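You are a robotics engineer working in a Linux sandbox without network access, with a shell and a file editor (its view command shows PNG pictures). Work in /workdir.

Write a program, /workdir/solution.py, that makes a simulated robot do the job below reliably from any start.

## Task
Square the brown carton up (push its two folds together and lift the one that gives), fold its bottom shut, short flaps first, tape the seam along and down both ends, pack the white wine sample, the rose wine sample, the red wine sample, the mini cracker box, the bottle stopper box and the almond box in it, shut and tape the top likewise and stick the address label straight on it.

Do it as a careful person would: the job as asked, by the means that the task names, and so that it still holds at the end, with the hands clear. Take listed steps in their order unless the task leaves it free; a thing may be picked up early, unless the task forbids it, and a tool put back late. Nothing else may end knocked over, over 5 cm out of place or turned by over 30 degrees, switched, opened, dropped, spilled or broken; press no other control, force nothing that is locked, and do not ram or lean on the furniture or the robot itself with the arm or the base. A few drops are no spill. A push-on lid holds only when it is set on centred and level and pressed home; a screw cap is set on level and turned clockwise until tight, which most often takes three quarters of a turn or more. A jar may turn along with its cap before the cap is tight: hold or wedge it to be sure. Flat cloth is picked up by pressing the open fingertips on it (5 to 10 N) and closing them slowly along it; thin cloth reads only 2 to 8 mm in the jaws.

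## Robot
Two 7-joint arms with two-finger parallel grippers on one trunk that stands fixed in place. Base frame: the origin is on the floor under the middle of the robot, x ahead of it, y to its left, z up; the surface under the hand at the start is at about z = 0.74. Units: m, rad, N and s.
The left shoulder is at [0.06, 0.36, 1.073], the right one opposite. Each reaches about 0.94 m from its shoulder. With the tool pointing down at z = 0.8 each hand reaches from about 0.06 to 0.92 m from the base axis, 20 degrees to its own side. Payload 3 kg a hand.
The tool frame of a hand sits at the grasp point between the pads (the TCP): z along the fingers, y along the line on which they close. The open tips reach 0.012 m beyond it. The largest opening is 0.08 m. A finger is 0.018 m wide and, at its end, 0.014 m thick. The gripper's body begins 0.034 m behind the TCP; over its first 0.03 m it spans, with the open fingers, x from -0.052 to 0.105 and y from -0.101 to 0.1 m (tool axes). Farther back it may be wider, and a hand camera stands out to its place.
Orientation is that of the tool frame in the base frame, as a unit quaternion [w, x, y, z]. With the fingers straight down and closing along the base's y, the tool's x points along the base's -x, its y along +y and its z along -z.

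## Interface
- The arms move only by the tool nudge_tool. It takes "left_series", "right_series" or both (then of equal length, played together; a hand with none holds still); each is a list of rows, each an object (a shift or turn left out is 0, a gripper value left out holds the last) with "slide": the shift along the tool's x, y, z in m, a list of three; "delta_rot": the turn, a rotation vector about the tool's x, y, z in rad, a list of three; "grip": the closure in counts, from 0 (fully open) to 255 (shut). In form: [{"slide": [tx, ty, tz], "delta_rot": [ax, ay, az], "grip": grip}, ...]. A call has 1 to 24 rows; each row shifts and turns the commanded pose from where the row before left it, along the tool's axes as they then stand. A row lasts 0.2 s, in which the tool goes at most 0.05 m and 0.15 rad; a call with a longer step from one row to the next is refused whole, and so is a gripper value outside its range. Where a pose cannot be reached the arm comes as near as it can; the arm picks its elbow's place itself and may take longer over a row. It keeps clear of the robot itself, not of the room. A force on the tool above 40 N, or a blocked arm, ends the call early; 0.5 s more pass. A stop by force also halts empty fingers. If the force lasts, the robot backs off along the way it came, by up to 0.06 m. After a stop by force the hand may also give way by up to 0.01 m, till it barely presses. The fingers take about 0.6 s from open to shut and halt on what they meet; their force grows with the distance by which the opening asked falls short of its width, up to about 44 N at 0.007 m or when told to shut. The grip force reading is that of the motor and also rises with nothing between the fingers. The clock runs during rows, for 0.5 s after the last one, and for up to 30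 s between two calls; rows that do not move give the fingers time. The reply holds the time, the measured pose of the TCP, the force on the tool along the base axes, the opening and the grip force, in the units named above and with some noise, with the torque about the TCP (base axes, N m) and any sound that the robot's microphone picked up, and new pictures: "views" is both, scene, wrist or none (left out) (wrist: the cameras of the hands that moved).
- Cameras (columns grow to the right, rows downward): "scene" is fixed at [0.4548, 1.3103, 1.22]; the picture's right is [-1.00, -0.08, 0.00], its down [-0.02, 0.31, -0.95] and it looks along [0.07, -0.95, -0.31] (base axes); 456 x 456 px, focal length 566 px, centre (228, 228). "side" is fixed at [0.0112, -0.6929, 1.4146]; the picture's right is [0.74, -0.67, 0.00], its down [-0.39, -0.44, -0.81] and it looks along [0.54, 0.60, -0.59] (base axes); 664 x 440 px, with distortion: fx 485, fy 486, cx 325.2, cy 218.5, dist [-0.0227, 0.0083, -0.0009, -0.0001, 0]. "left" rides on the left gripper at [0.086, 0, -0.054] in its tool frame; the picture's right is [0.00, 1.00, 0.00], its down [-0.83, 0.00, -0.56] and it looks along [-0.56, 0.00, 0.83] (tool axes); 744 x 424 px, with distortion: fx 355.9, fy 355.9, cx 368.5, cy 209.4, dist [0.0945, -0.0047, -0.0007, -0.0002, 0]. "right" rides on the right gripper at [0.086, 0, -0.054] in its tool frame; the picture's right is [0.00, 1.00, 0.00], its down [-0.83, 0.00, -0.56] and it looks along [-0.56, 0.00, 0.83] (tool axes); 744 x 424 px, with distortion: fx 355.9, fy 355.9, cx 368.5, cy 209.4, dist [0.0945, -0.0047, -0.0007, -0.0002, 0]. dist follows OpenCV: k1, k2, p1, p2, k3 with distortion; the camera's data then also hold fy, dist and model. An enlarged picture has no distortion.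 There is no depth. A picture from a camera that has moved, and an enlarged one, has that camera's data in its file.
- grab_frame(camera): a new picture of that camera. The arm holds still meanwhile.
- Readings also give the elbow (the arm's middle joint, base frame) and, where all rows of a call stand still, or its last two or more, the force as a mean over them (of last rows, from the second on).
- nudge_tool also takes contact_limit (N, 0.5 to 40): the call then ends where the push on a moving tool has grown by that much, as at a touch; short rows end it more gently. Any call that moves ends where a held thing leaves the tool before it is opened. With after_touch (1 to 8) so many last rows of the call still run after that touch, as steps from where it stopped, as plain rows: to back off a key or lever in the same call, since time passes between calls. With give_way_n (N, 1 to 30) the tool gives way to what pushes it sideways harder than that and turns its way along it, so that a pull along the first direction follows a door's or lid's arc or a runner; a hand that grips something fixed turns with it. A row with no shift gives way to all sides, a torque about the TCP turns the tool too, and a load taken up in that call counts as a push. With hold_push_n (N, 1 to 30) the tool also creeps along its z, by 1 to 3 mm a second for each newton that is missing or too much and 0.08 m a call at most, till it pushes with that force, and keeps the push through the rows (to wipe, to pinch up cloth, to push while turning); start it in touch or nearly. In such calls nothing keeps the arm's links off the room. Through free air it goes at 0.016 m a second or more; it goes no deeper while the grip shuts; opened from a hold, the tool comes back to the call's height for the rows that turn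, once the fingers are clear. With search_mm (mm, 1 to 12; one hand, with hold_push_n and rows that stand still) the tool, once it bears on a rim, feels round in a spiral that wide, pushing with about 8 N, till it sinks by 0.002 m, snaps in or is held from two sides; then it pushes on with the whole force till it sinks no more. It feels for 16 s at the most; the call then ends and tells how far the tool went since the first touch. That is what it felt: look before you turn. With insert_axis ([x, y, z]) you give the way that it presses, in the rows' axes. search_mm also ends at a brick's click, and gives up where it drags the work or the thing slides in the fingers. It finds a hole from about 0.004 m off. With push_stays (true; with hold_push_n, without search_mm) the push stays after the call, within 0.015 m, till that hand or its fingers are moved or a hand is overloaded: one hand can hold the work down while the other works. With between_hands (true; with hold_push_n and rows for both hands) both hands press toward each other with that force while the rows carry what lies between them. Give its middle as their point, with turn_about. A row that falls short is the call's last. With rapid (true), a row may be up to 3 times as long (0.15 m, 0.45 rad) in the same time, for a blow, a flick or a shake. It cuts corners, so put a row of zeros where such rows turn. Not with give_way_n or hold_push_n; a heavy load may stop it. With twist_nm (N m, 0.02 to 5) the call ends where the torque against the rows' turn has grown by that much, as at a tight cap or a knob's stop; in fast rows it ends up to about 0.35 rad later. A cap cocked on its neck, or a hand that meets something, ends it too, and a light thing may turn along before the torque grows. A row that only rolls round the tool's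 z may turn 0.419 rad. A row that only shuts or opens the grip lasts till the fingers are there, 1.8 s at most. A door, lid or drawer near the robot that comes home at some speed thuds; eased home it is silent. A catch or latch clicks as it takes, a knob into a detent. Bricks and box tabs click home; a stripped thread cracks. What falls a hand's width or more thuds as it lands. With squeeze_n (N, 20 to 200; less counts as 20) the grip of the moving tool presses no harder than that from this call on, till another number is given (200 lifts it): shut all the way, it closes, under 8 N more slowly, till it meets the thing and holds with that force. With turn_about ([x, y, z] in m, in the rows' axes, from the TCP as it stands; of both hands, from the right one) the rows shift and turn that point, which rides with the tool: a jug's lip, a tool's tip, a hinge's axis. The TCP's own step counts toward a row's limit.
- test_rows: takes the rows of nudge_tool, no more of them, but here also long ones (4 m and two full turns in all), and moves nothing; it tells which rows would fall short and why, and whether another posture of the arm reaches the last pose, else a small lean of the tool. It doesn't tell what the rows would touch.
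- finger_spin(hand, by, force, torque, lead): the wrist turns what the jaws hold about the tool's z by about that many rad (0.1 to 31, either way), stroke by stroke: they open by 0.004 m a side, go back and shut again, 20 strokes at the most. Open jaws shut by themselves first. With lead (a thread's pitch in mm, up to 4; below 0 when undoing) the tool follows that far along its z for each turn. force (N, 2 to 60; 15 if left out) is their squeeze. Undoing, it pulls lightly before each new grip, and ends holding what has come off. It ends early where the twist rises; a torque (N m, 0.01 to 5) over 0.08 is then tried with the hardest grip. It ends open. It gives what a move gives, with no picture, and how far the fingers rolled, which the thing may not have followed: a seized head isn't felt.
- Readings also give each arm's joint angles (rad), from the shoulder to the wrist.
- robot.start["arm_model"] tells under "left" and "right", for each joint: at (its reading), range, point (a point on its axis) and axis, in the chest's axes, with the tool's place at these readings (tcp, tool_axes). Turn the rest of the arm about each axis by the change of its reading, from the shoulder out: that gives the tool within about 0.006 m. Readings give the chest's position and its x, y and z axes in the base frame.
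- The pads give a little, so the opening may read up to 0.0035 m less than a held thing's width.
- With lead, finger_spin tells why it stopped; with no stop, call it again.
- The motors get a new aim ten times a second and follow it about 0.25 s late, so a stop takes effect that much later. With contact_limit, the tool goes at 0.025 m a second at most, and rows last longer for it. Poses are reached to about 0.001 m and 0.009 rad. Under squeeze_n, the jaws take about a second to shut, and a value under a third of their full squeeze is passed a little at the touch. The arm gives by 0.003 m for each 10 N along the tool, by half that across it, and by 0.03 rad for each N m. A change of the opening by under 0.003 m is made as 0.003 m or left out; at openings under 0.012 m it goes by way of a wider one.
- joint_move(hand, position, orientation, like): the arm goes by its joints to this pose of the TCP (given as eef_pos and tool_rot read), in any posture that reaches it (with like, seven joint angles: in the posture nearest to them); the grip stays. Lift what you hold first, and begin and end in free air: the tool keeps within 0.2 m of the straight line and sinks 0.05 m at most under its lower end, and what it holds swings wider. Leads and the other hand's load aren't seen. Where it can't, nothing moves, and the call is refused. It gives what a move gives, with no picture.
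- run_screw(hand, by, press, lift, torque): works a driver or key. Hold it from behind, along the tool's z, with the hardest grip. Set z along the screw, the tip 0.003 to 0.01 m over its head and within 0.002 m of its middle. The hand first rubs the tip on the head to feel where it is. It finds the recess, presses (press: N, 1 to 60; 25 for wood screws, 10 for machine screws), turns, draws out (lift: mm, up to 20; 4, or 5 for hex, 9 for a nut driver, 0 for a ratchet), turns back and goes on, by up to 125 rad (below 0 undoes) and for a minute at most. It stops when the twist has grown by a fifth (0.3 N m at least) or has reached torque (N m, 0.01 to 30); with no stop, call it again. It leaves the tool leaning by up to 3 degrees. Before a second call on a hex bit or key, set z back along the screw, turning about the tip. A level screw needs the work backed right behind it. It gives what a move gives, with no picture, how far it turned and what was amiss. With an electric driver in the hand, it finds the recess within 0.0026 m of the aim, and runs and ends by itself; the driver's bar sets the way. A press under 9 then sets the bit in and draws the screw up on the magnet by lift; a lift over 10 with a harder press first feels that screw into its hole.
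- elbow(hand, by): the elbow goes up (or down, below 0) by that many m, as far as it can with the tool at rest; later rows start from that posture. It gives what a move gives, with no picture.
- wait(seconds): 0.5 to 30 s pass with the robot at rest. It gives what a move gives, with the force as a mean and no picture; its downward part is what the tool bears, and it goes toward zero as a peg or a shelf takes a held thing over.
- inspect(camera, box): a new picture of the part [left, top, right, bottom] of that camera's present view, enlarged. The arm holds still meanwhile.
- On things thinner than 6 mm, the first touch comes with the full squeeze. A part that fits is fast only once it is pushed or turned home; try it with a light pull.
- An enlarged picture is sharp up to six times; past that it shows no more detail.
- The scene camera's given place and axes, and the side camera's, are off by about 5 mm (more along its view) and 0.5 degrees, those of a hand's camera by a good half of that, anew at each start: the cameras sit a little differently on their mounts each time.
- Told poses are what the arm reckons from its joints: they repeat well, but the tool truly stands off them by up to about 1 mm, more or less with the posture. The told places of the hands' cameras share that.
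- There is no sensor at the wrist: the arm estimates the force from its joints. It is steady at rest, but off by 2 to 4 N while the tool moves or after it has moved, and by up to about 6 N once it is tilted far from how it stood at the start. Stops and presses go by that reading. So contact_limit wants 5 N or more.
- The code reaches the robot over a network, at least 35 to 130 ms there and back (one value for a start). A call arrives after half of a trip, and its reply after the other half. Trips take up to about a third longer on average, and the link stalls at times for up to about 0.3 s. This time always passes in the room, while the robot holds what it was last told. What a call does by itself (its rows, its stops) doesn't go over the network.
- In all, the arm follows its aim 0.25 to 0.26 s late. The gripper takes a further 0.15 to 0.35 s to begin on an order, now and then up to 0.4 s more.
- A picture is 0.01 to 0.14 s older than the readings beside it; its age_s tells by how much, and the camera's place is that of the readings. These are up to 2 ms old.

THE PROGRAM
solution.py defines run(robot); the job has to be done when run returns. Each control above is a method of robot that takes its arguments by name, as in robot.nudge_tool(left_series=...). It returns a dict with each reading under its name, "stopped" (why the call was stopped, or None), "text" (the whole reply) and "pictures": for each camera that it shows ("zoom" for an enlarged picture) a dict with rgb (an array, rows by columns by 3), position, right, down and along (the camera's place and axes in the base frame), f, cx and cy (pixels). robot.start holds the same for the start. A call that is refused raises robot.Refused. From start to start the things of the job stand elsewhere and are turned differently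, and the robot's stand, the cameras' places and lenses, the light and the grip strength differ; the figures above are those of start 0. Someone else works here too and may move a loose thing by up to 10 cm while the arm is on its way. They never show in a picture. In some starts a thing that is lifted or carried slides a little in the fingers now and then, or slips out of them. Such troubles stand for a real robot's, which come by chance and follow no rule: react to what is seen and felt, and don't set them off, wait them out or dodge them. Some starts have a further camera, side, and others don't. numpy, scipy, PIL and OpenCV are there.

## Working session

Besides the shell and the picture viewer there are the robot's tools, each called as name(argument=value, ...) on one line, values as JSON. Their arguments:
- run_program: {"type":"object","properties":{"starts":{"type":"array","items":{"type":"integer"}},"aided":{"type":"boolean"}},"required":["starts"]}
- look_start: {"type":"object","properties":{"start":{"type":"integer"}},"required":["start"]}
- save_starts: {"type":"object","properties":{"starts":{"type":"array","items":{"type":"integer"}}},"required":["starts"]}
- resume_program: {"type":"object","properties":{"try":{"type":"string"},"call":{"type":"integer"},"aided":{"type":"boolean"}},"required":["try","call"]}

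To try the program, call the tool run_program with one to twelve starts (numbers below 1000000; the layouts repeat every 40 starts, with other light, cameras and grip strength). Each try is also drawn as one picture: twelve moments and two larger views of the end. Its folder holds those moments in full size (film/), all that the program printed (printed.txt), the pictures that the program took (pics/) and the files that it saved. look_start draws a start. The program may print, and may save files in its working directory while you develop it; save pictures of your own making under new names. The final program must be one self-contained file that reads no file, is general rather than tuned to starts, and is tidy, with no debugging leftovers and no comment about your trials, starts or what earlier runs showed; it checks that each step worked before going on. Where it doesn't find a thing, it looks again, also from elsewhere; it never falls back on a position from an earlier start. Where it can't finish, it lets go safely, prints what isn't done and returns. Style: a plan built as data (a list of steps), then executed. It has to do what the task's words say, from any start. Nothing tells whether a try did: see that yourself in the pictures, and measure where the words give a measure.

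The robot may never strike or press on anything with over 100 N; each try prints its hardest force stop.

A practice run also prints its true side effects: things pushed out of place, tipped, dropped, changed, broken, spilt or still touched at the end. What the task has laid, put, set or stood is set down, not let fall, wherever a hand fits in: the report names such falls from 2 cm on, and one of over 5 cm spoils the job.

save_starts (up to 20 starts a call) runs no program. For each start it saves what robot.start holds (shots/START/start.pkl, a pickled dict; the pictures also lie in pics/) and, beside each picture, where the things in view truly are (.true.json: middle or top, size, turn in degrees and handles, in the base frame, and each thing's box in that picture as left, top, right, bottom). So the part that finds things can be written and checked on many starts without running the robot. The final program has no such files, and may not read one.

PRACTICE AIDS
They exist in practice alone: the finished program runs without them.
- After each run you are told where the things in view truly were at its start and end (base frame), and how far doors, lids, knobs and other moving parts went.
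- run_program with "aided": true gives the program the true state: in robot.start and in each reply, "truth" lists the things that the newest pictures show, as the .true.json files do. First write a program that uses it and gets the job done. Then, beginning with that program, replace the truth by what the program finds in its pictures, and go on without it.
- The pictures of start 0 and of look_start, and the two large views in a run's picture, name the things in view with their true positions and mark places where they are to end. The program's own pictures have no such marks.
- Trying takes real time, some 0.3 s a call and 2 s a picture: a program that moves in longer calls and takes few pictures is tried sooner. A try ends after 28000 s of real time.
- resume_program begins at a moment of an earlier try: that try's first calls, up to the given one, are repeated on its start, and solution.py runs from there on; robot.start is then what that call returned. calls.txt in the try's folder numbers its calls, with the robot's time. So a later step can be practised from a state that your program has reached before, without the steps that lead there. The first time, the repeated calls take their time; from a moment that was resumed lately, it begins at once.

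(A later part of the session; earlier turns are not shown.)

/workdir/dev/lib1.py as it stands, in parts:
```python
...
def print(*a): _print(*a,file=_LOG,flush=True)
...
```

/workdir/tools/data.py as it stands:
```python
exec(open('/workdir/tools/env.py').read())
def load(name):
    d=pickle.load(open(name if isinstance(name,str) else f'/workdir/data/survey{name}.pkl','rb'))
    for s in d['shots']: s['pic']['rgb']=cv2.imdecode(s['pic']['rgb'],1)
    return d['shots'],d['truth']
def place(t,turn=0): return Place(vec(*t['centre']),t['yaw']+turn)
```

```bash
cd /workdir && cat src/x_plan.py src/z_dev.py; grep -n "def handle" -A 32 src/f_eyes.py; grep -n "def tape" -A 30 src/f_eyes.py
```

```text
# ---------------------------------------------------------------- the plan

class Job:
    """The robot and what is known of the work so far."""

    def __init__(self, robot):
        self.rig = Rig(robot)
        self.eyes = Eyes(self.rig)
        self.flat = self.spot = self.tube = self.gun_home = self.held = self.gripped = self.pinch = None
        self.squeezed = self.on_end = self.rolled = False
        self.creased, self.dragged = set(), []

    @property
    def box(self):
        return self.eyes.places["carton"]

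    def crowding(self, balls):
        """What it costs to take up some room: little for an item in the way, more for the gun, most for what must stay."""
        weights = {"leaflet": 3, "label": 3, GUN: 0.3, "table": 0, "carton": 0}
        return sum(weight * (gap < 0.008) * (1 + 10 * (0.008 - gap)) for name, place in self.eyes.places.items()
                   if (weight := weights.get(name, 0.015)) for gap in [room(balls, [place])])


def look_round(job):
    missing = job.eyes.learn(job.eyes.survey())
    for name, place in job.eyes.places.items(): compare(name, place, 0.003)  # dev
    for name in missing:
        job.eyes.locate(name)
    job.gun_home = job.eyes.places[GUN]


def put_back(job):
    """Sets down what a hand holds where it was taken; if the arm sticks on the way, it goes round by its joints."""
    rig, (name, hold) = job.rig, job.held
    try:
        if rig.aim[hold.hand][1][2, 0] > 0.5:
            carry(job, ready_pose(job.spot))
        put_at(job, job.eyes.places[name])
    except Trouble:
        if rig.holds(hold.hand):
            rig.rise(hold.hand, FREE)
            rig.swing(hold.hand, *hold.way(job.eyes.places[name]))
        raise


def clear_hands(job):
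    """Takes the hands off the work and rests them. What they hold is put back, what they lost is looked for."""
    rig, (name, hold) = job.rig, job.held or (None, None)
    empty = [hand for hand in HANDS if not (hold and hand == hold.hand and rig.holds(hand))]
    lost = hold and hold.hand in empty
    if lost:
        job.eyes.places[name] = replace(job.eyes.places[name], middle=at_height(rig.pose(hold.hand)[0], TABLE))
    with suppress(Trouble):
        rig.follow({hand: [moved(rig.pose(hand), -0.03 * rig.pose(hand)[1][:, 2])] for hand in empty}, pace=0.01)
    for hand in sorted(empty, key=lambda hand: -rig.pose(hand)[0][2]):
        with suppress(Trouble):
            rig.rise(hand, FREE)
        rig.swing(hand, REST[hand])
    if lost:
        with suppress(Unseen):
            job.eyes.locate(name)
        job.held = None
    elif hold:
        put_back(job)
        rig.rest(*HANDS)


@dataclass(frozen=True)
class Step:
    """A step of the plan. Each looks at the state of the work first and checks its result, so it can be tried again."""
    name: str
    action: object
    arguments: tuple = ()
    attempts: int = 4
    needed: bool = True


PLAN = [
    Step("look round", look_round),
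    Step("make room", make_room, attempts=7),
    Step("square the carton up", square_up),
    Step("stand the carton bottom up", stand_up),
    Step("fold the bottom shut", fold_flaps),
    Step("tape the bottom", tape_seam, (box_work,), attempts=10),
    Step("lay the tape gun aside", put_gun_away, (box_work,), attempts=6),
    Step("turn the box over", turn_over, attempts=2),
    *(Step(f"pack the {item.name}", pack, (item,)) for item in ITEMS),
    Step("fold the top shut", fold_flaps),
    Step("tape the top", tape_seam, (label_work,), attempts=10),
    Step("put the tape gun back", put_gun_away, (label_work,), needed=False),
    Step("stick the label on", stick_label),
    Step("press the label down", press_label, attempts=2),
    Step("take the hands clear", clear_hands),
]


def carry_out(job, step):
    """Tells whether a step worked within its attempts."""
    mishaps = Trouble, job.rig.robot.Refused
    for _ in range(step.attempts):
        try:
            if job.held:
                clear_hands(job)
            step.action(job, *step.arguments)
            return True
        except mishaps as mishap:
            print(f"{step.name}: {mishap}")
            trouble(job)  # dev
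            with suppress(*mishaps):
                clear_hands(job)
    return False

import sys, pickle, base64, traceback, time
np.set_printoptions(precision=4, suppress=True, linewidth=200)
_LOG = open('log.txt', 'w'); TRUTH = {}; ROBOT = None
def log(*a): print(*a, file=_LOG, flush=True)
def note(r):
    tr = r.get('truth'); new = {}
    if tr:
        for t in (tr['things'] if isinstance(tr, dict) else tr): new[t['name']] = t
    TRUTH.update(new); return new
def peek(cam, show=True):
    new = note(ROBOT.grab_frame(camera=cam)); c = new.get('brown carton', {})
    if show: log('   PEEK', cam, c.get('centre'), c.get('yaw'), c.get('tilt'), ' '.join('%s=%.0f' % (''.join(w[0] for w in n.split()[2:]), t['now']) for n, t in sorted(new.items()) if 'now' in t and abs(t['now']) > 0.6 and 'left wall' not in n and 'back wall' not in n))
def zoom(cam, P, half):
    c = CAMS[cam] if cam in CAMS else ROBOT.grab_frame(camera=cam)['pictures'][cam]
    if cam in ('scene', 'side'): CAMS[cam] = c
    d = np.asarray(P) - c['position']; z = d @ c['along']
    u = c['cx'] + c['f'] * (d @ c['right']) / z; v = c['cy'] + c['f'] * (d @ c['down']) / z; h = half * c['f'] / z
    H, W = c['rgb'].shape[:2]
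    note(ROBOT.inspect(camera=cam, box=[int(max(0, u - h * W / H)), int(max(0, v - h)), int(min(W, u + h * W / H)), int(min(H, v + h))]))
CAMS = {}
_call = Rig.call
def _logged(self, control, **a):
    aim = dict(self.aim); s = _call(self, control, **a); r = self.reading
    heard = [x for x in r['text'].split('\n') if 'heard' in x]
    for h in HANDS:
        if h + '_series' in a or a.get('hand') == h or np.linalg.norm(self.force(h)) > 7:
            p, R = self.pose(h); e = apart((p, R), aim[h])[1]; F = self.force(h); jm = control == 'joint_move' and a['hand'] == h
            loud = jm or s or heard or np.linalg.norm(F) > 7 or e > 0.025 or np.linalg.norm(p - aim[h][0]) > 0.004
            log('%s%.1f' % (' ' if loud else '.', r['clock']), h[0], np.round(p, 3), *(('jm', np.round(self.joints(h), 2)) if jm else ('e', np.round((p - aim[h][0]) * 1000).astype(int), '%.2f' % e, 'F', np.round(F).astype(int), 'w%.3f' % self.width(h), np.round(self.joints(h), 2) if e > 0.05 else '')), (s or '')[:70].replace('stopped in ', ''), *[x[:60] for x in heard])
    return s
Rig.call = _logged
_N = [0]; STEP = ['']
def keep(eyes, hand, r):
    new = note(r); pic = dict(r['pictures'][hand]); pic['rgb'] = cv2.imencode('.png', pic['rgb'])[1]; _N[0] += 1
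    pickle.dump(dict(hand=hand, tag=STEP[0], pic=pic, truth=dict(TRUTH), cams=_pack(eyes.cameras), places=_pack(eyes.places), reading={k: v for k, v in eyes.rig.reading.items() if k.startswith(('left', 'right', 'clock'))}), open('view%03d_%s_%s.pkl' % (_N[0], STEP[0], hand[0]), 'wb'))
def compare(name, place, least=0):
    try:
        per = 180; extra = ''
        if name == 'box':
            end = 'bottom' if place.middle[2] > 0.88 else 'top'
            P = [vec(*TRUTH['brown carton %s %s flap' % (s, end)]['pivot']) for s in ('front', 'back')]
            t = Place((P[0] + P[1]) / 2, bearing(TRUTH['brown carton front %s flap' % end]['axis']))
            extra = ' '.join('%s%.0f' % (s[0], TRUTH['brown carton %s %s flap' % (s, end)]['now']) for s in ('left', 'right', 'front', 'back')) + ' w%.0f z%.3f' % (TRUTH['brown carton right wall']['now'], t.middle[2])
        else:
            q = TRUTH[{'carton': 'brown carton', 'tube': 'brown carton', GUN: 'red tape gun', 'label': 'address label', 'leaflet': 'carton leaflet'}.get(name, name)]
            t = Place(vec(*q['centre']), q['yaw']); extra = ('tilt %d' % q['tilt'] if q['tilt'] else '') + (' shape%d' % SHAPES[name].index(place.shape) if place.shape in SHAPES.get(name, [0])[1:] else '')
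            if name == 'carton': t.middle = t.at(0.085); per = 360
            if name == 'tube': a = TRUTH['brown carton right wall']['now']; t.middle = t.at(0.17 * cos(a)); extra = 'angle %.0f' % a
            if name == 'leaflet': t.middle = t.at(0, -0.092)
            if name in ('label', 'leaflet'): t.yaw += 90
        d = (place.middle - t.middle)[:2]
        if np.linalg.norm(d) >= least: log('    CMP', name, np.round(place.middle[:2], 3), '%.0f' % place.yaw, 'err', np.round(d * 1000).astype(int), '%.1f' % wrap(place.yaw - t.yaw, per), extra)
    except KeyError: pass
def packed(item):
    box = JOB.box; out = []
    for i in ITEMS[:ITEMS.index(item) + 1]:
        if t := TRUTH.get(i.name): c = box.inner(vec(*t['centre'])); out.append('%s %d,%d,%d y%d t%d' % (i.name[:3], c[0] * 1000, c[1] * 1000, t['centre'][2] * 1000 - 740, wrap(t['yaw'] - box.yaw - 90, 180), t['tilt']))
    log('    IN', ' | '.join(out))
def true_seat(p, R):
    t = TRUTH.get('red tape gun')
    return np.round((R.T @ (vec(*t['centre']) - p) - IN_HAND @ (vec(0, 0, .029) - GRIP)) * 1000) if t else ''
def tape_pictures(box):
    if ZOOMS:
        zoom('scene', box.at(0, 0, -0.02), 0.17)
def label_report(box):
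    if t := TRUTH.get('address label'): log('    LABEL', np.round(box.inner(vec(*t['centre'])) * 1000), 'yaw %.1f tilt %s' % (wrap(t['yaw'] + 90 - box.yaw, 180), t['tilt']))
_suppress = suppress
class suppress(_suppress):
    def __exit__(self, t, e, tb):
        if e: log('SUPPRESSED', str(e)[:90], ' '.join(f.name for f in traceback.extract_tb(tb)))
        return super().__exit__(t, e, tb)
ZOOMS = True; _T = [0]
def trouble(job):
    log('TROUBLE %s @%s' % (str(sys.exc_info()[1])[:110], ' '.join(f.name + ':%d' % f.lineno for f in traceback.extract_tb(sys.exc_info()[2])[1:])))
    _T[0] += 1; _save(job, 't%d' % _T[0])
    if _T[0] > 11: raise KeyboardInterrupt
def _pack(o):
    if isinstance(o, Place): return {'__place': (o.middle, o.yaw, next(((n, i) for n, L in SHAPES.items() for i, s in enumerate(L) if s is o.shape), o.shape and 'box'))}
    if isinstance(o, Camera): return {'__cam': (o.error, o.table)}
    if isinstance(o, tuple) and len(o) == 2 and isinstance(o[1], Hold): return {'__held': (o[0], vars(o[1]))}
    if isinstance(o, dict): return {k: _pack(v) for k, v in o.items()}
    return o
def _unpack(o):
    if not isinstance(o, dict): return o
    if '__cam' in o: return Camera(*o['__cam'])
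    if '__held' in o: h = Hold(**o['__held'][1]); return o['__held'][0], GUN_HOLD if h == GUN_HOLD else h
    if '__seat' in o: return None
    if '__place' in o:
        m, y, s = o['__place']; return box_at(m, y, m[2]) if s == 'box' else Place(m, y, s and SHAPES[s[0]][s[1]])
    return {k: _unpack(v) for k, v in o.items()}
def _save(job, name):
    pickle.dump({'job': _pack({k: v for k, v in vars(job).items() if k not in ('rig', 'eyes')}), 'eyes': _pack({k: v for k, v in vars(job.eyes).items() if k != 'rig'}), 'aim': job.rig.aim, 'truth': TRUTH, 'clock': ROBOT.wait(seconds=0.5)['clock']}, open('state_%s.pkl' % name, 'wb'))
NAMES = 'look room square stand fold tape gun flip pack0 pack1 pack2 pack3 pack4 pack5 fold2 tape2 gun2 label press clear'.split()
def run(robot):
    global ROBOT, JOB
    ROBOT = robot; note(robot.start); JOB = job = Job(robot); first = 0; assert len(NAMES) == len(PLAN)
    CAMS.update({k: v for k, v in robot.start.get('pictures', {}).items() if k in ('scene', 'side')})
    if STATE:
        st = pickle.loads(base64.b64decode(STATE)); first = NAMES.index(FIRST)
        vars(job).update(_unpack(st['job'])); vars(job.eyes).update(_unpack(st['eyes'])); job.rig.aim = {h: st['aim'][h] if apart(st['aim'][h], job.rig.pose(h))[0] < 0.012 else job.rig.pose(h) for h in HANDS}; TRUTH.update(st['truth'])
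        job.gun_home = job.gun_home or job.eyes.places.get(GUN)
        with suppress(Exception): CAMS['side'] = ROBOT.grab_frame(camera='side')['pictures']['side']
    try:
        if EXP:
            job.rig.aim = {h: job.rig.pose(h) for h in HANDS}
            if not exp(job): return
        if STATE and AFTER_TROUBLE: clear_hands(job)
        for name, step in list(zip(NAMES, PLAN))[first:]:
            _save(job, name); STEP[0] = name
            if name == LAST: break
            log('==', name, '%.0f' % job.rig.reading['clock'], time.strftime('%H:%M'))
            if not carry_out(job, step) and step.needed: log('GAVE UP'); break
        else: _save(job, 'end'); log('DONE')
    except KeyboardInterrupt: log('TOO MANY')
    except Exception: log('CRASH', traceback.format_exc()[-700:])
250:    def handle(self):
251-        """Where the gun's handle ends in the right hand (along the tool's x), and how it is tipped between the pads."""
252-        (p, rotation), view = self.rig.pose(RIGHT), self.view(RIGHT)
253-        handle = (block_faces(*HANDLE) - GRIP) @ IN_HAND
254-
255-        def faces(values):
256-            return (handle @ (turn(UP, values[4]) @ turn(ACROSS, values[3])).T + values[:3]) @ rotation.T + p
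257-
258-        view.clear[:] = 1
259-        line = np.arange(-0.003, -0.03, -0.00025)
260-        colours, clear = view.colours(grid(line, np.linspace(-0.005, 0.005, 11), 0.001).reshape(11, -1, 3) @ rotation.T + p)
261-        _, red, yellow = colours.mean(0).T
262-        end = line[np.argmax(np.cumsum(((yellow < 0.53 * red) & (clear.min(0) == 1)) - 0.5))]
263-        guess = Guess(RED, faces, np.zeros(5), vec(0.02, 0.003, 0.001, 10, 2))
264-        fit([view], [guess], (0.005, 0.002, 0.001))
265-        log('    handle %.1f' % (end * 1000), np.round(guess.values * [1000, 1000, 1000, 1, 1], 1), '%.2f' % guess.match, true_seat(p, rotation))  # dev
266-        return vec(end, guess.values[3])
267-
268-    def tape(self):
269-        """Whether tape lies all along the seam and down both ends."""
270-        box, far = self.places["carton"], far_hand(self.places["carton"])
271-        across = (-0.055, -0.047, 0.047, 0.055, -0.01, -0.007, 0.007, 0.01)
272-
273-        def contrast(view, along, up):
274-            """How much the hue on both sides of the seam differs from that of the card farther out."""
275-            hues = view.colours(box.outer(grid(along, across, up)).reshape(len(across), -1, 3))[0][..., 1:]
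276-            return np.linalg.norm([hues[4:6].mean(0), hues[6:].mean(0)] - np.median(hues[:4], 0), axis=2).min(0)
277-
278-        tops, ends = [], []
279-        for hand, end in ((far, 1), (OTHER[far], -1)):
280-            outward = unit(end * box.along + 0.4 * SIDE[hand] * box.across)
281-            self.rig.swing(hand, (box.at(0.14 * end, 0.09 * SIDE[hand], 0.1), leaning(outward, 10, outward)))
282-            view = self.view(hand)
268:    def tape(self):
269-        """Whether tape lies all along the seam and down both ends."""
270-        box, far = self.places["carton"], far_hand(self.places["carton"])
271-        across = (-0.055, -0.047, 0.047, 0.055, -0.01, -0.007, 0.007, 0.01)
272-
273-        def contrast(view, along, up):
274-            """How much the hue on both sides of the seam differs from that of the card farther out."""
275-            hues = view.colours(box.outer(grid(along, across, up)).reshape(len(across), -1, 3))[0][..., 1:]
276-            return np.linalg.norm([hues[4:6].mean(0), hues[6:].mean(0)] - np.median(hues[:4], 0), axis=2).min(0)
277-
278-        tops, ends = [], []
279-        for hand, end in ((far, 1), (OTHER[far], -1)):
280-            outward = unit(end * box.along + 0.4 * SIDE[hand] * box.across)
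281-            self.rig.swing(hand, (box.at(0.14 * end, 0.09 * SIDE[hand], 0.1), leaning(outward, 10, outward)))
282-            view = self.view(hand)
283-            self.rig.swing(hand, watch_pose(hand, box))
284-            tops.append(contrast(view, np.linspace(-0.11, 0.11, 23), 0.003))
285-            ends.append(contrast(view, end * CORNER, np.linspace(-0.012, -0.024, 4)))
286-            log('    tape', end, np.round(tops[-1][::2] * 100).astype(int), np.round(100 * contrast(view, end * CORNER, 0.003 - np.arange(0.01, 0.08, 0.005))).astype(int))  # dev
287-        return np.concatenate([np.max(tops, 0), *ends]).min() > 0.07
288-
289-    def stuck_label(self):
290-        """The label's place on top of the box, or None."""
291-        box, label = self.places["carton"], SHAPES["label"][0]
292-        shape = replace(label, faces=label.faces * (1, 1, 0) + (UPRIGHT + 0.003 - TABLE) * UP)
293-        place = self.find(self.watch(box, *HANDS), "label", [shape], box.middle, ["carton"])
294-        return place if place and covered(place.middle, box, 0) else None
```

```bash
cd /workdir && grep -n -E "handle|TROUBLE|SLID|==|tape gun|GAVE|TOO" runs/082_start1/log.txt | cut -c1-170 | head -70; tail -5 runs/082_start1/log.txt | cut -c1-200
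```

```text
1:== look 0 09:02
20:.   find tape gun 0.75 0.99 408 [ 0.6384 -0.3719 20.137 ]
29:== room 22 09:04
45:TROUBLE stopped in row 12 (left hand): the held thing left the tool; the commanded pose is now the measured one @make_room:2200 clear_items:2188 <genexpr>:2188 move_th
114:TROUBLE stopped in row 6 (left hand): the held thing left the tool; the commanded pose is now the measured one @make_room:2200 clear_items:2188 <genexpr>:2188 move_th
233:== square 347 09:11
284:== stand 423 09:13
297:== fold 453 09:13
344:== tape 541 09:15
347:    tape gun right -1 0 0 0 0.014
352:.   find tape gun 0.59 1.00 234 [ 0.6395 -0.372  19.868 ]
354:    CMP tape gun [ 0.639 -0.372] 20 err [-1  1] -0.1 
358:    handle -17.3 [-0.6  0.  -1.4 -1.   0.4] 0.83 [ 1. -1. -1.]
371:    handle -14.0 [-11.   -1.7   2.5  11.5   1.5] 0.78 [ 3. -0.  6.]
372:    SLID
375:    handle -3.0 [-6.8 -0.2  1.  10.8 -0.1] 0.44 [ 2. -0.  7.]
378:TROUBLE stopped in row 14 (right hand): the held thing left the tool; the commanded pose is now the measured one @tape_seam:1813 put_at:1250 carry:1243 move:321 follo
391:.   find tape gun 0.76 0.97 375 [  0.5759  -0.0459 306.6905]
392:    CMP tape gun [ 0.576 -0.046] 307 err [1 0] -0.3 
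397:    tape gun right -1 0 0 0 0.014
402:.   find tape gun 0.55 1.00 130 [  0.5755  -0.0454 306.9628]
404:    CMP tape gun [ 0.575 -0.045] 307 err [0 1] -0.0 
408:    handle -15.0 [-2.   0.   0.7 -1.4  0.1] 0.80 [-0. -1.  0.]
414:TROUBLE stopped in row 6 (right hand): the held thing left the tool; the commanded pose is now the measured one @tape_seam:1812 draw_tape:1787 carry:1243 move:321 fol
427:.   find tape gun 0.74 0.97 403 [  0.5724  -0.0435 306.2765]
428:    CMP tape gun [ 0.572 -0.044] 306 err [0 0] -0.7 
433:    tape gun right -1 0 0 0 0.014
438:.   find tape gun 0.53 1.00 133 [  0.5725  -0.0429 306.5239]
440:    CMP tape gun [ 0.573 -0.043] 307 err [1 1] -0.5 
450:.   find tape gun 0.51 1.00 91 [ 0.6409 -0.3706 19.8857]
452:    CMP tape gun [ 0.641 -0.371] 20 err [0 1] -0.1 
453:    tape gun right -1 0 0 0 0.014
458:.   find tape gun 0.61 1.00 236 [ 0.6407 -0.371  19.8886]
460:    CMP tape gun [ 0.641 -0.371] 20 err [0 1] -0.1 
464:    handle -16.5 [-0.4  0.  -1.1 -0.8 -0. ] 0.83 [ 1. -1. -0.]
471:TROUBLE stopped in row 8 (right hand): the held thing left the tool; the commanded pose is now the measured one @tape_seam:1812 draw_tape:1787 carry:1243 move:321 fol
484:.   find tape gun 0.77 0.98 445 [ 0.6303 -0.4227 33.0949]
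485:    CMP tape gun [ 0.63  -0.423] 33 err [-1  1] 0.1 
490:    tape gun right -1 0 0 0 0.014
495:.   find tape gun 0.60 1.00 234 [ 0.6307 -0.4231 32.9661]
497:    CMP tape gun [ 0.631 -0.423] 33 err [0 1] -0.0 
501:    handle -18.5 [-2.4 -0.1 -0.9 -1.   0.1] 0.85 [-0. -0. -1.]
514:    handle -13.3 [-9.4 -1.8  2.3 10.6  1.7] 0.75 [ 2. -1.  7.]
515:    SLID
518:    handle -3.0 [-7.3  0.   1.   9.3  0.4] 0.63 [ 1. -1.  6.]
531:.   find tape gun 0.51 1.00 91 [ 0.6413 -0.3712 20.0057]
533:    CMP tape gun [ 0.641 -0.371] 20 err [ 118 -383] -7.0 tilt 99
539:TROUBLE the tape has a gap @tape_seam:1817
566:    tape gun right -1 0 0 0 0.014
571:.   find tape gun 0.60 1.00 234 [ 0.641  -0.3716 19.9933]
573:    CMP tape gun [ 0.641 -0.372] 20 err [0 1] -0.0 
577:    handle -16.0 [ 0.2 -0.1 -0.9 -1.1 -0.1] 0.83 [ 1. -1.  0.]
590:    handle -12.5 [-8.8 -1.9  2.5 10.4  1.2] 0.83 [ 2. -1.  7.]
591:    SLID
594:    handle -4.5 [-5.8  0.1  1.2  9.8  0.1] 0.56 [ 3. -0.  6.]
607:.   find tape gun 0.51 1.00 91 [ 0.6398 -0.3714 20.0104]
609:    CMP tape gun [ 0.64  -0.371] 20 err [ 114 -376] -7.0 tilt 99
615:TROUBLE the tape has a gap @tape_seam:1817
642:    tape gun right -1 0 0 0 0.014
647:.   find tape gun 0.60 1.00 234 [ 0.6396 -0.3715 19.9814]
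649:    CMP tape gun [ 0.64  -0.372] 20 err [0 0] -0.0 
653:    handle -14.8 [ 0.4 -0.  -0.5 -1.3  0.2] 0.87 [-0. -1.  1.]
666:    handle -11.3 [-8.2 -1.6  2.9 10.4  1.1] 0.85 [ 2. -1.  7.]
667:    SLID
670:    handle -3.0 [-5.2  0.1  1.4  9.7  0.2] 0.61 [ 3. -1.  8.]
683:.   find tape gun 0.50 1.00 92 [ 0.6397 -0.3704 19.8278]
685:    CMP tape gun [ 0.64 -0.37] 20 err [ 113 -378] -8.2 tilt 100
691:TROUBLE the tape has a gap @tape_seam:1817
718:    tape gun right -1 0 0 0 0.014
723:.   find tape gun 0.60 1.00 235 [ 0.6396 -0.3708 19.8217]
 1446.1 r [ 0.529 -0.11   1.12 ] jm [ 0.05 -0.15  0.35  2.14  0.33  1.06 -1.31] 
    carton [ 0.5301  0.1864 -1.8704 -0.201  75.     53.1187 72.7631 52.2238] 360 0.82 [0. 0.]
    CMP box [0.53  0.186] -2 err [ 0 -1] -0.7 l88 r88 f53 b53 w90 z0.927
TROUBLE the tape has a gap @tape_seam:1817
TOO MANY
```

```bash
cd /workdir && sed -n 566,612p runs/082_start1/log.txt | cut -c1-170; grep -n "handle" runs/082_start43/log.txt | cut -c1-100 | head -24
```

```text
    tape gun right -1 0 0 0 0.014
.879.7 r [ 0.53 -0.11  1.12] e [0 0 0] 0.00 F [0 0 0] w0.050  
 881.9 r [ 0.613 -0.401  1.06 ] jm [ 0.05  0.03 -0.12  2.06  0.01  1.05 -0.43] 
.883.1 r [ 0.613 -0.4    0.938] e [-1  0  0] 0.00 F [-1  1  1] w0.050  
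.884.4 r [ 0.615 -0.4    0.833] e [1 0 0] 0.00 F [0 0 1] w0.050  
.   find tape gun 0.60 1.00 234 [ 0.641  -0.3716 19.9933]
.   unmoved 1.00 110 0.001
    CMP tape gun [ 0.641 -0.372] 20 err [0 1] -0.0 
.886.7 r [ 0.613 -0.401  0.813] e [0 0 0] 0.00 F [-1  0  1] w0.050  
.888.9 r [ 0.614 -0.401  0.783] e [1 0 0] 0.00 F [0 0 1] w0.050  
.890.3 r [ 0.614 -0.401  0.783] e [1 0 0] 0.00 F [0 0 1] w0.022  
    handle -16.0 [ 0.2 -0.1 -0.9 -1.1 -0.1] 0.83 [ 1. -1.  0.]
.891.3 l [0.53 0.43 1.12] e [0 0 0] 0.00 F [-2  1  0] w0.080  
 894.9 l [0.51  0.28  1.064] jm [ 0.14 -0.26  0.04  2.38  0.01  1.02  0.16] 
.896.4 l [0.509 0.16  0.985] e [0 0 0] 0.00 F [-2 -1 -1] w0.080  
 899.2 l [0.51  0.16  0.941] e [ 0 -1  6] 0.00 F [-4  0 15] w0.079  
 904.6 l [0.51  0.16  0.941] e [ 0 -1  6] 0.00 F [-4 -1 15] w0.079  
.904.6 r [ 0.551 -0.19   0.944] e [0 0 0] 0.00 F [ 2  0 -4] w0.022  
 908.0 l [0.51  0.16  0.941] e [ 0 -1  6] 0.00 F [-3 -1 14] w0.079  
.908.0 r [ 0.499 -0.014  0.998] e [ 0 -1  0] 0.01 F [ 2  1 -4] w0.022  
 910.1 l [0.51  0.16  0.941] e [ 1 -1  6] 0.00 F [-4  0 15] w0.079  
.910.1 r [ 0.499 -0.013  0.998] e [0 0 0] 0.01 F [ 2  3 -2] w0.022  
 913.5 l [0.51  0.16  0.941] e [ 1 -1  6] 0.00 F [-4 -2 15] w0.079  
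.913.5 r [0.722 0.132 1.017] e [0 1 0] 0.01 F [ 2  2 -4] w0.022  
    handle -12.5 [-8.8 -1.9  2.5 10.4  1.2] 0.83 [ 2. -1.  7.]
    SLID
 917.3 l [0.51  0.16  0.941] e [ 1 -1  6] 0.00 F [-3 -1 15] w0.079  
.917.3 r [ 0.498 -0.015  1.02 ] e [-1 -1  2] 0.01 F [ 2  2 -3] w0.022  
    handle -4.5 [-5.8  0.1  1.2  9.8  0.1] 0.56 [ 3. -0.  6.]
 923.0 l [0.51  0.16  0.941] e [ 1 -1  6] 0.00 F [-4 -1 15] w0.079  
.923.0 r [ 0.588 -0.317  0.876] e [ 0  0 -1] 0.01 F [ 0  2 -3] w0.022  
 926.0 l [0.51  0.16  0.941] e [ 1 -1  6] 0.00 F [-4 -1 15] w0.079  
.926.0 r [ 0.613 -0.401  0.828] e [1 0 0] 0.00 F [-1  0 -4] w0.022  
 927.8 l [0.51  0.16  0.941] e [ 1 -1  6] 0.00 F [-4 -1 16] w0.079  
.927.8 r [ 0.613 -0.401  0.803] e [0 0 0] 0.01 F [ 1 -1  0] w0.022  
 931.0 l [0.51  0.16  0.945] e [ 1 -1 10] 0.01 F [-3 -1  8] w0.080  row 12 (right hand): the force on the tool changed by as mu
 931.0 r [ 0.613 -0.401  0.783] e [0 0 3] 0.01 F [-1  1 -2] w0.022  row 12 (right hand): the force on the tool changed by as mu
 932.2 l [0.51  0.16  0.945] e [0 0 0] 0.00 F [-3  0  8] w0.080  
.932.2 r [ 0.612 -0.401  0.784] e [0 0 0] 0.00 F [0 1 0] w0.050  
 934.2 l [0.511 0.16  0.945] e [0 0 0] 0.00 F [-3  0  8] w0.080  
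.934.2 r [ 0.61 -0.4   1.06] e [-2  1  0] 0.01 F [ 0 -1 -1] w0.050  
.   find tape gun 0.51 1.00 91 [ 0.6398 -0.3714 20.0104]
.   unmoved 1.00 91 0.000
    CMP tape gun [ 0.64  -0.371] 20 err [ 114 -376] -7.0 tilt 99
.937.4 l [0.511 0.321 1.081] e [ 1  1 -4] 0.00 F [-1  0  0] w0.080  
.940.4 l [0.531 0.43  1.12 ] e [ 0 -1  0] 0.00 F [-1  0  0] w0.080  
 942.7 r [ 0.528 -0.109  1.12 ] jm [ 0.08 -0.15  0.33  2.14  0.33  1.06 -1.31] 
174:    handle -15.8 [ 7.2 -0.4 -0.  -0.4 -0.1] 0.82 [-0. -1.  0.]
187:    handle -13.0 [-5.3 -1.2  1.2  5.2  0.5] 0.80 [ 1. -1.  5.]
201:    handle -14.5 [-7.4 -0.1  1.8  5.1  0.1] 0.83 [ 1. -1.  3.]
204:    handle -15.5 [-7.4  0.5  1.2  4.7 -0.3] 0.81 [ 1. -1.  4.]
217:    handle -18.0 [-8.4 -0.   1.4  1.6  0.2] 0.84 [-3. -0.  2.]
267:    handle -16.5 [ 7.5 -0.5 -0.7 -0.5  0.1] 0.60 [ 0. -1. -0.]
280:    handle -15.5 [-5.8 -0.7  0.8  3.5 -0.2] 0.87 [ 1. -2.  3.]
294:    handle -17.8 [-8.7  0.2  1.4  3.5 -0.1] 0.90 [-0. -0.  1.]
297:    handle -18.5 [-6.9  0.5  0.1  2.4 -0.2] 0.87 [ 0. -0.  1.]
310:    handle -20.3 [-10.   -0.1   0.9   2.2   0.1] 0.87 [-2. -1.  1.]
360:    handle -15.0 [-0.3 -0.5 -0.8 -0.6  0.2] 0.57 [ 1. -1.  0.]
373:    handle -11.0 [-6.3  0.1  1.9 10.2 -0.6] 0.68 [ 4. -1.  8.]
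377:    handle -4.5 [-7.5 -0.1  1.9  9.4  0. ] 0.82 [ 2. -0.  7.]
427:    handle -15.0 [-3.5 -0.5 -0.9 -0.9  0.2] 0.57 [ 0. -0.  0.]
440:    handle -11.3 [-4.9 -0.5  1.1  9.1 -0.2] 0.79 [ 2. -1.  7.]
444:    handle -3.0 [-6.6 -0.2  1.3  9.6  0.2] 0.82 [ 3. -1.  7.]
494:    handle -15.8 [-5.3 -0.7 -1.1 -0.6  0.2] 0.63 [ 1. -1. -0.]
507:    handle -15.3 [-7.  -0.9  2.1  1.8  0.3] 0.88 [ 1. -1.  0.]
521:    handle -16.8 [-5.8  0.2  0.8  1.3 -0.1] 0.93 [ 1. -0. -0.]
524:    handle -17.3 [-5.3  0.3  0.3  0.4 -0.3] 0.91 [ 1. -0.  0.]
537:    handle -19.8 [-8.7  0.1  1.   0.6 -0.1] 0.84 [-2. -1. -1.]
710:    handle -17.0 [-1.3  0.2  0.2 -2.  -0.2] 0.87 [ 1. -0.  0.]
723:    handle -11.5 [-6.1  0.1  1.7  9.4 -0.5] 0.71 [ 3. -1.  7.]
727:    handle -25.8 [ 17.4   2.   -0.5 -13.4   2.4] 0.14 [-79. 194. 153.]
```

```bash
cd /workdir && cat tools/vis.py | head -70; cat tools/n3.py; ls runs/082_start1 | grep -v -E "^view|^state" ; ls runs/082_start1/film
```

```text
exec(open('/workdir/tools/data.py').read())
import time
LOG=[]
def log(*a): LOG.append(a)
def views_of(shots,cams):
    out=[]
    for s in shots:
        v=View(cams[s['hand']],s['pic']); r=s['reading']; h=s['hand']
        def pose(h):
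            w,x,y,z=r[h+'_tool_rot']; return np.array(r[h+'_eef_pos']),Rotation.from_quat([x,y,z,w]).as_matrix()
        o=OTHER[h]; arm=ARM[o].balls(np.array(r[o+'_joint angles'])[None])[0,:7]
        v.hide(np.vstack([carried(finger_balls(r[h+'_grip_width']),pose(h)),hand_balls(r[o+'_grip_width'],pose(o)),np.insert(arm,3,.07,1)])); out.append(v)
    return out
def draw(v,guesses,reach=None,k=1):
    im=cv2.resize((v.picture['rgb']*(.6+.4*v.clear[...,None])).astype(np.uint8),None,fx=k,fy=k,interpolation=cv2.INTER_CUBIC)
    for g in guesses:
        F=g.faces(g.values); e,p,o=v.outline(F)
        for q in v.pixels(v.position+p): cv2.circle(im,np.int32((q+.5)*k).tolist(),1,(0,255,255),-1)
        if reach:
            e,r,s=v.borders(F,g.paint,reach)
            for q,w in zip(v.pixels(v.position+r@v.axes.T),s):
                if w>.3: cv2.circle(im,np.int32((q+.5)*k).tolist(),1,(255,0,255),-1)
    return im
def sheet(ims,cols,w=None):
    if w: ims=[cv2.resize(i,(w,w*i.shape[0]//i.shape[1]),interpolation=cv2.INTER_AREA) for i in ims]
    H=max(i.shape[0] for i in ims); W=max(i.shape[1] for i in ims); ims=[np.pad(i,((0,H-i.shape[0]),(0,W-i.shape[1]),(0,0))) for i in ims]
    while len(ims)%cols: ims.append(ims[0]*0)
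    cv2.imwrite('/workdir/view/a.png',np.vstack([np.hstack(ims[i:i+cols]) for i in range(0,len(ims),cols)])[...,::-1])
def true_places(truth):
    T={}
    for n,t in truth.items():
        if 'yaw' not in t or 'centre' not in t: continue
        p=Place(at_height(t['centre'],TABLE),t['yaw'])
        if n=='brown carton': T['carton']=Place(p.at(.085),p.yaw)
        elif n=='red tape gun': T['tape gun']=p
        elif n=='address label': T['label']=Place(p.middle,p.yaw+90)
        elif n=='carton leaflet': T['leaflet']=Place(p.at(0,-.092),p.yaw+90)
        elif n in SHAPES: T[n]=p
    for n,p in T.items(): p.shape=SHAPES[n][0]
    return T
def found(n):
    P,C=pickle.load(open(f'/workdir/data/found{n}.pkl','rb')); e=Eyes(None)
    e.places={k:Place(m,y,SHAPES[k][0]) for k,(m,y) in P.items()}; e.cameras={h:Camera(*c) for h,c in C.items()}; return e
def plot(places,title='',extra=(),balls=None,k=260):
    im=np.full((int(1.0*k),int(1.6*k),3),255,np.uint8); f=lambda p:np.int32(np.c_[(0.8-p[:,1])*k,(1.2-p[:,0])*k])
    for x in (0.3,0.6,0.9): cv2.polylines(im,[f(np.array([[x,-1],[x,1]]))],False,(225,225,225))
    for y in (-.6,-.3,0,.3,.6): cv2.polylines(im,[f(np.array([[0,y],[2,y]]))],False,(225,225,225))
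    for n,p in list(places.items())+list(extra):
        for b in p.shape.blocks: cv2.polylines(im,[f(p.outer(block_faces(*b)[0]))],True,{'carton':(200,100,0),'tape gun':(255,0,0),'label':(0,0,0),'table':(120,120,120),'leaflet':(150,150,150)}.get(n,(0,150,0)),1,cv2.LINE_AA)
        if n=='carton': cv2.polylines(im,[f(np.array([p.at(.2,-.13),p.at(.2,.13)]))],False,(0,0,255),2)
    cv2.putText(im,str(title),(3,14),0,0.5,(0,0,0)); return im
class _R: start=start(0)
def job_of(n):
    j=Job(_R); j.eyes=found(n); j.eyes.rig=j.rig; return j
def _unp(o):
    if not isinstance(o, dict): return o
    if '__cam' in o: return Camera(*o['__cam'])
    if '__place' in o:
        m, y, s = o['__place']; return box_at(m, y, m[2]) if s == 'box' else Place(m, y, s and SHAPES[s[0]][s[1]])
    return {k: _unp(v) for k, v in o.items()}
def dump(run,n):
    """(view, shot, eyes) of a dumped view"""
    import glob
    s=pickle.load(open(glob.glob(f'/workdir/runs/{run}*/view{n:03d}_*.pkl')[0],'rb')); s['pic']['rgb']=cv2.imdecode(s['pic']['rgb'],1)
    e=Eyes(None); e.cameras=_unp(s['cams']); e.places=_unp(s['places']); r=s['reading']
    s['pose']={h:(np.array(r[h+'_eef_pos']),Rotation.from_quat(np.roll(r[h+'_tool_rot'],-1)).as_matrix()) for h in HANDS}
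    return views_of([s],e.cameras)[0],s,e
exec(open('/workdir/tools/vis.py').read())
import glob,sys
def nums(run,t0,t1):
    return [int(f.split('view')[1][:3]) for f in sorted(glob.glob(f'/workdir/runs/{run}/view*.pkl')) if t0<=pickle.load(open(f,'rb'))['reading']['clock']<=t1]
run,t0,t1=sys.argv[1].split(','); N=nums(run,float(t0),float(t1)); print(N); N=eval('N['+(sys.argv[2] if len(sys.argv)>2 else ':4')+']')
sheet([dump(run,n)[0].picture['rgb'] for n in N],2,420)
calls.txt
film
film.png
log.txt
pics
printed.txt
solution.py
00_0s.png
01_55s.png
02_109s.png
03_172s.png
04_248s.png
05_347s.png
06_479s.png
07_664s.png
08_866s.png
09_1070s.png
10_1253s.png
11_1448s.png
```

```bash
cd /workdir && grep -n -E "GRIP|HANDLE|ROLLER|IN_HAND" src/d_things.py | head; grep -n "def gun_shape" -A 28 src/d_things.py
```

```text
86:    bends = [ROLLER + ROLLER_RADIUS * heading(angle) for angle in (-130, -50, 30)] + [SPOOL + 0.0535 * heading(30)]
88:    handle, nose = block_faces(HANDLE[0], (-0.04, *HANDLE[1][1:])), block_faces(*GUN_BLOCKS[2])
92:                                                    (handle, spool, strip, nose, plate, HANDLE_END, at_height(SPOOL, 0.018)))
101:GRIP, HANDLE_END = vec(-0.036, -0.018, 0.043), vec(-0.135, -0.018, 0.027)
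102:SPOOL, ROLLER, ROLLER_RADIUS = vec(0.036, 0.009, 0.029), vec(0.141, -0.0505, 0.029), 0.012
103:HANDLE = (-0.152, -0.0285, 0.015), (-0.023, -0.0075, 0.042)
104:GUN_BLOCKS = HANDLE, ((-0.018, -0.045, 0), (0.09, 0.063, 0.058)), ((0.09, -0.063, 0), (0.154, -0.007, 0.056))
105:IN_HAND = np.diag([-1.0, 1.0, -1.0])
120:FLAT_GUN = Shape(RED, np.concatenate([block_faces(*HANDLE), disc_faces(SPOOL + 0.025 * UP, 0.036)]), GUN_BLOCKS,
121:                 range(0, 360, 5), 0.7, GRIP, 0.022, vec(0.02, 0, 0.056))
```

```bash
cd /workdir && cat dev/x_wall.py; sed -n 186,218p runs/082_start43/log.txt | grep -v " l \[" | cut -c1-190; for d in runs/08[0-2]_start*; do echo -n "$(basename $d) "; grep -h -o "NOTE wall.*" $d/log.txt | head -1; done
```

```text
def exp(job):
    rig = job.rig; box = box_at(vec(0.5282, 0.2009, 0), -1.15, BOTTOM_UP); job.eyes.places['carton'] = box_at(vec(0.531, 0.2009, 0), -1.15, BOTTOM_UP)
    rig.move(LEFT, moved(rig.aim[LEFT], -.004 * UP), pressing=True)
    def at(press, up, lean): return roller_pose(box, -WALL + press, up, lean)
    for name, stops, pace in VAR:
        log('==', name)
        rig.move(RIGHT, at(0.001, -0.004, stops[0][2]), pace=.008, pressing=True)
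        rig.move(RIGHT, *(at(*s) for s in stops), pace=pace, pressing=True)
        log('  w', rig.width(RIGHT), rig.reading['right_gripper_force'])
        if 'rip' in rig.reading['text'].replace('grip', ''): break
    p, R = rig.pose(RIGHT); zoom('scene', p + R @ NOSE + .02 * UP, 0.07); log(TRUTH['brown carton right wall']['centre'])
VAR = [('prog', [(.006, -.004, 55), (.018, -DOWN, 60)], .004), ('fast', [(.006, -.004, 55), (.018, -DOWN, 60)], .012), ('lean', [(.007, -.004, 68), (.009, -DOWN, 68)], .004), ('lean2', [(.007, -.004, 78), (.009, -DOWN, 78)], .004)]
.292.2 r [0.726 0.167 1.016] e [ 1  0 -1] 0.01 F [ 2  0 -6] w0.022  
    handle -13.0 [-5.3 -1.2  1.2  5.2  0.5] 0.80 [ 1. -1.  5.]
 294.4 r [0.709 0.18  1.055] e [1 0 1] 0.02 F [ 6  3 -7] w0.023   heard: rip
 299.8 r [0.671 0.178 1.116] e [-1 -1  1] 0.01 F [ 4  2 -7] w0.022  
 301.4 r [0.66  0.177 1.12 ] e [-1  0  4] 0.01 F [2 2 2] w0.022   heard: snap, rip
    lag 5.4
 302.2 r [0.66  0.178 1.119] e [-1  0  5] 0.01 F [4 2 3] w0.022   heard: rip
    handle -14.5 [-7.4 -0.1  1.8  5.1  0.1] 0.83 [ 1. -1.  3.]
 316.2 r [0.3   0.153 1.082] e [-2 -2  3] 0.01 F [ 0  0 -5] w0.022   heard: rip, rip, rip, rip
    handle -15.5 [-7.4  0.5  1.2  4.7 -0.3] 0.81 [ 1. -1.  4.]
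.320.0 r [0.274 0.152 1.052] e [-2 -1  3] 0.02 F [-2  1 -6] w0.022  
    lag 4.3
 324.1 r [0.278 0.152 1.001] e [-2 -2  2] 0.02 F [-1  0 -7] w0.024  
    NOTE wall 20 w0.9
 327.1 r [0.32  0.155 1.045] e [-1 -1  3] 0.00 F [-1  1 -8] w0.024  
 328.5 r [0.338 0.156 1.052] e [-1 -1  3] 0.00 F [ 0  3 -8] w0.023  
 333.7 r [0.513 0.008 1.   ] e [ 0 -1  2] 0.01 F [ 2  2 -6] w0.022   heard: snap
    handle -18.0 [-8.4 -0.   1.4  1.6  0.2] 0.84 [-3. -0.  2.]
080_start3 081_start3 082_start1 082_start10 NOTE wall 7 w0.0
082_start11 NOTE wall 6 w0.0
082_start13 NOTE wall 7 w0.0
082_start14 NOTE wall 7 w0.1
082_start2 NOTE wall 9 w0.2
082_start43 NOTE wall 20 w0.9
082_start5 NOTE wall 7 w0.0
082_start6 NOTE wall 5 w0.0
082_start8 NOTE wall 20 w0.9
```

```bash
cd /workdir && python3 - <<'E'
import glob,pickle,re
out={}
for d in sorted(glob.glob('runs/0[78]*_start*')):
    s=int(d.split('start')[1])
    if s in out: continue
    best=0
    for f in sorted(glob.glob(d+'/view*_tape*_r.pkl'))[:6]:
        r=pickle.load(open(f,'rb'))['reading']
        if 0.018<r['right_grip_width']<0.026: best=max(best,r['right_gripper_force'])
    if best: out[s]=round(best,1)
print(sorted(out.items(),key=lambda x:x[1]))
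E
```

```text
[(3, 21.1), (43, 22.0), (8, 22.6), (1, 24.3), (15, 26.0), (2, 30.1), (26, 30.4), (14, 31.3), (9, 32.6), (62, 32.9), (11, 33.9), (25, 34.9), (5, 35.4), (12, 36.1), (6, 36.1), (47, 36.7), (68, 37.3), (29, 39.4), (4, 42.2), (13, 42.4), (27, 43.0), (10, 44.0)]
```

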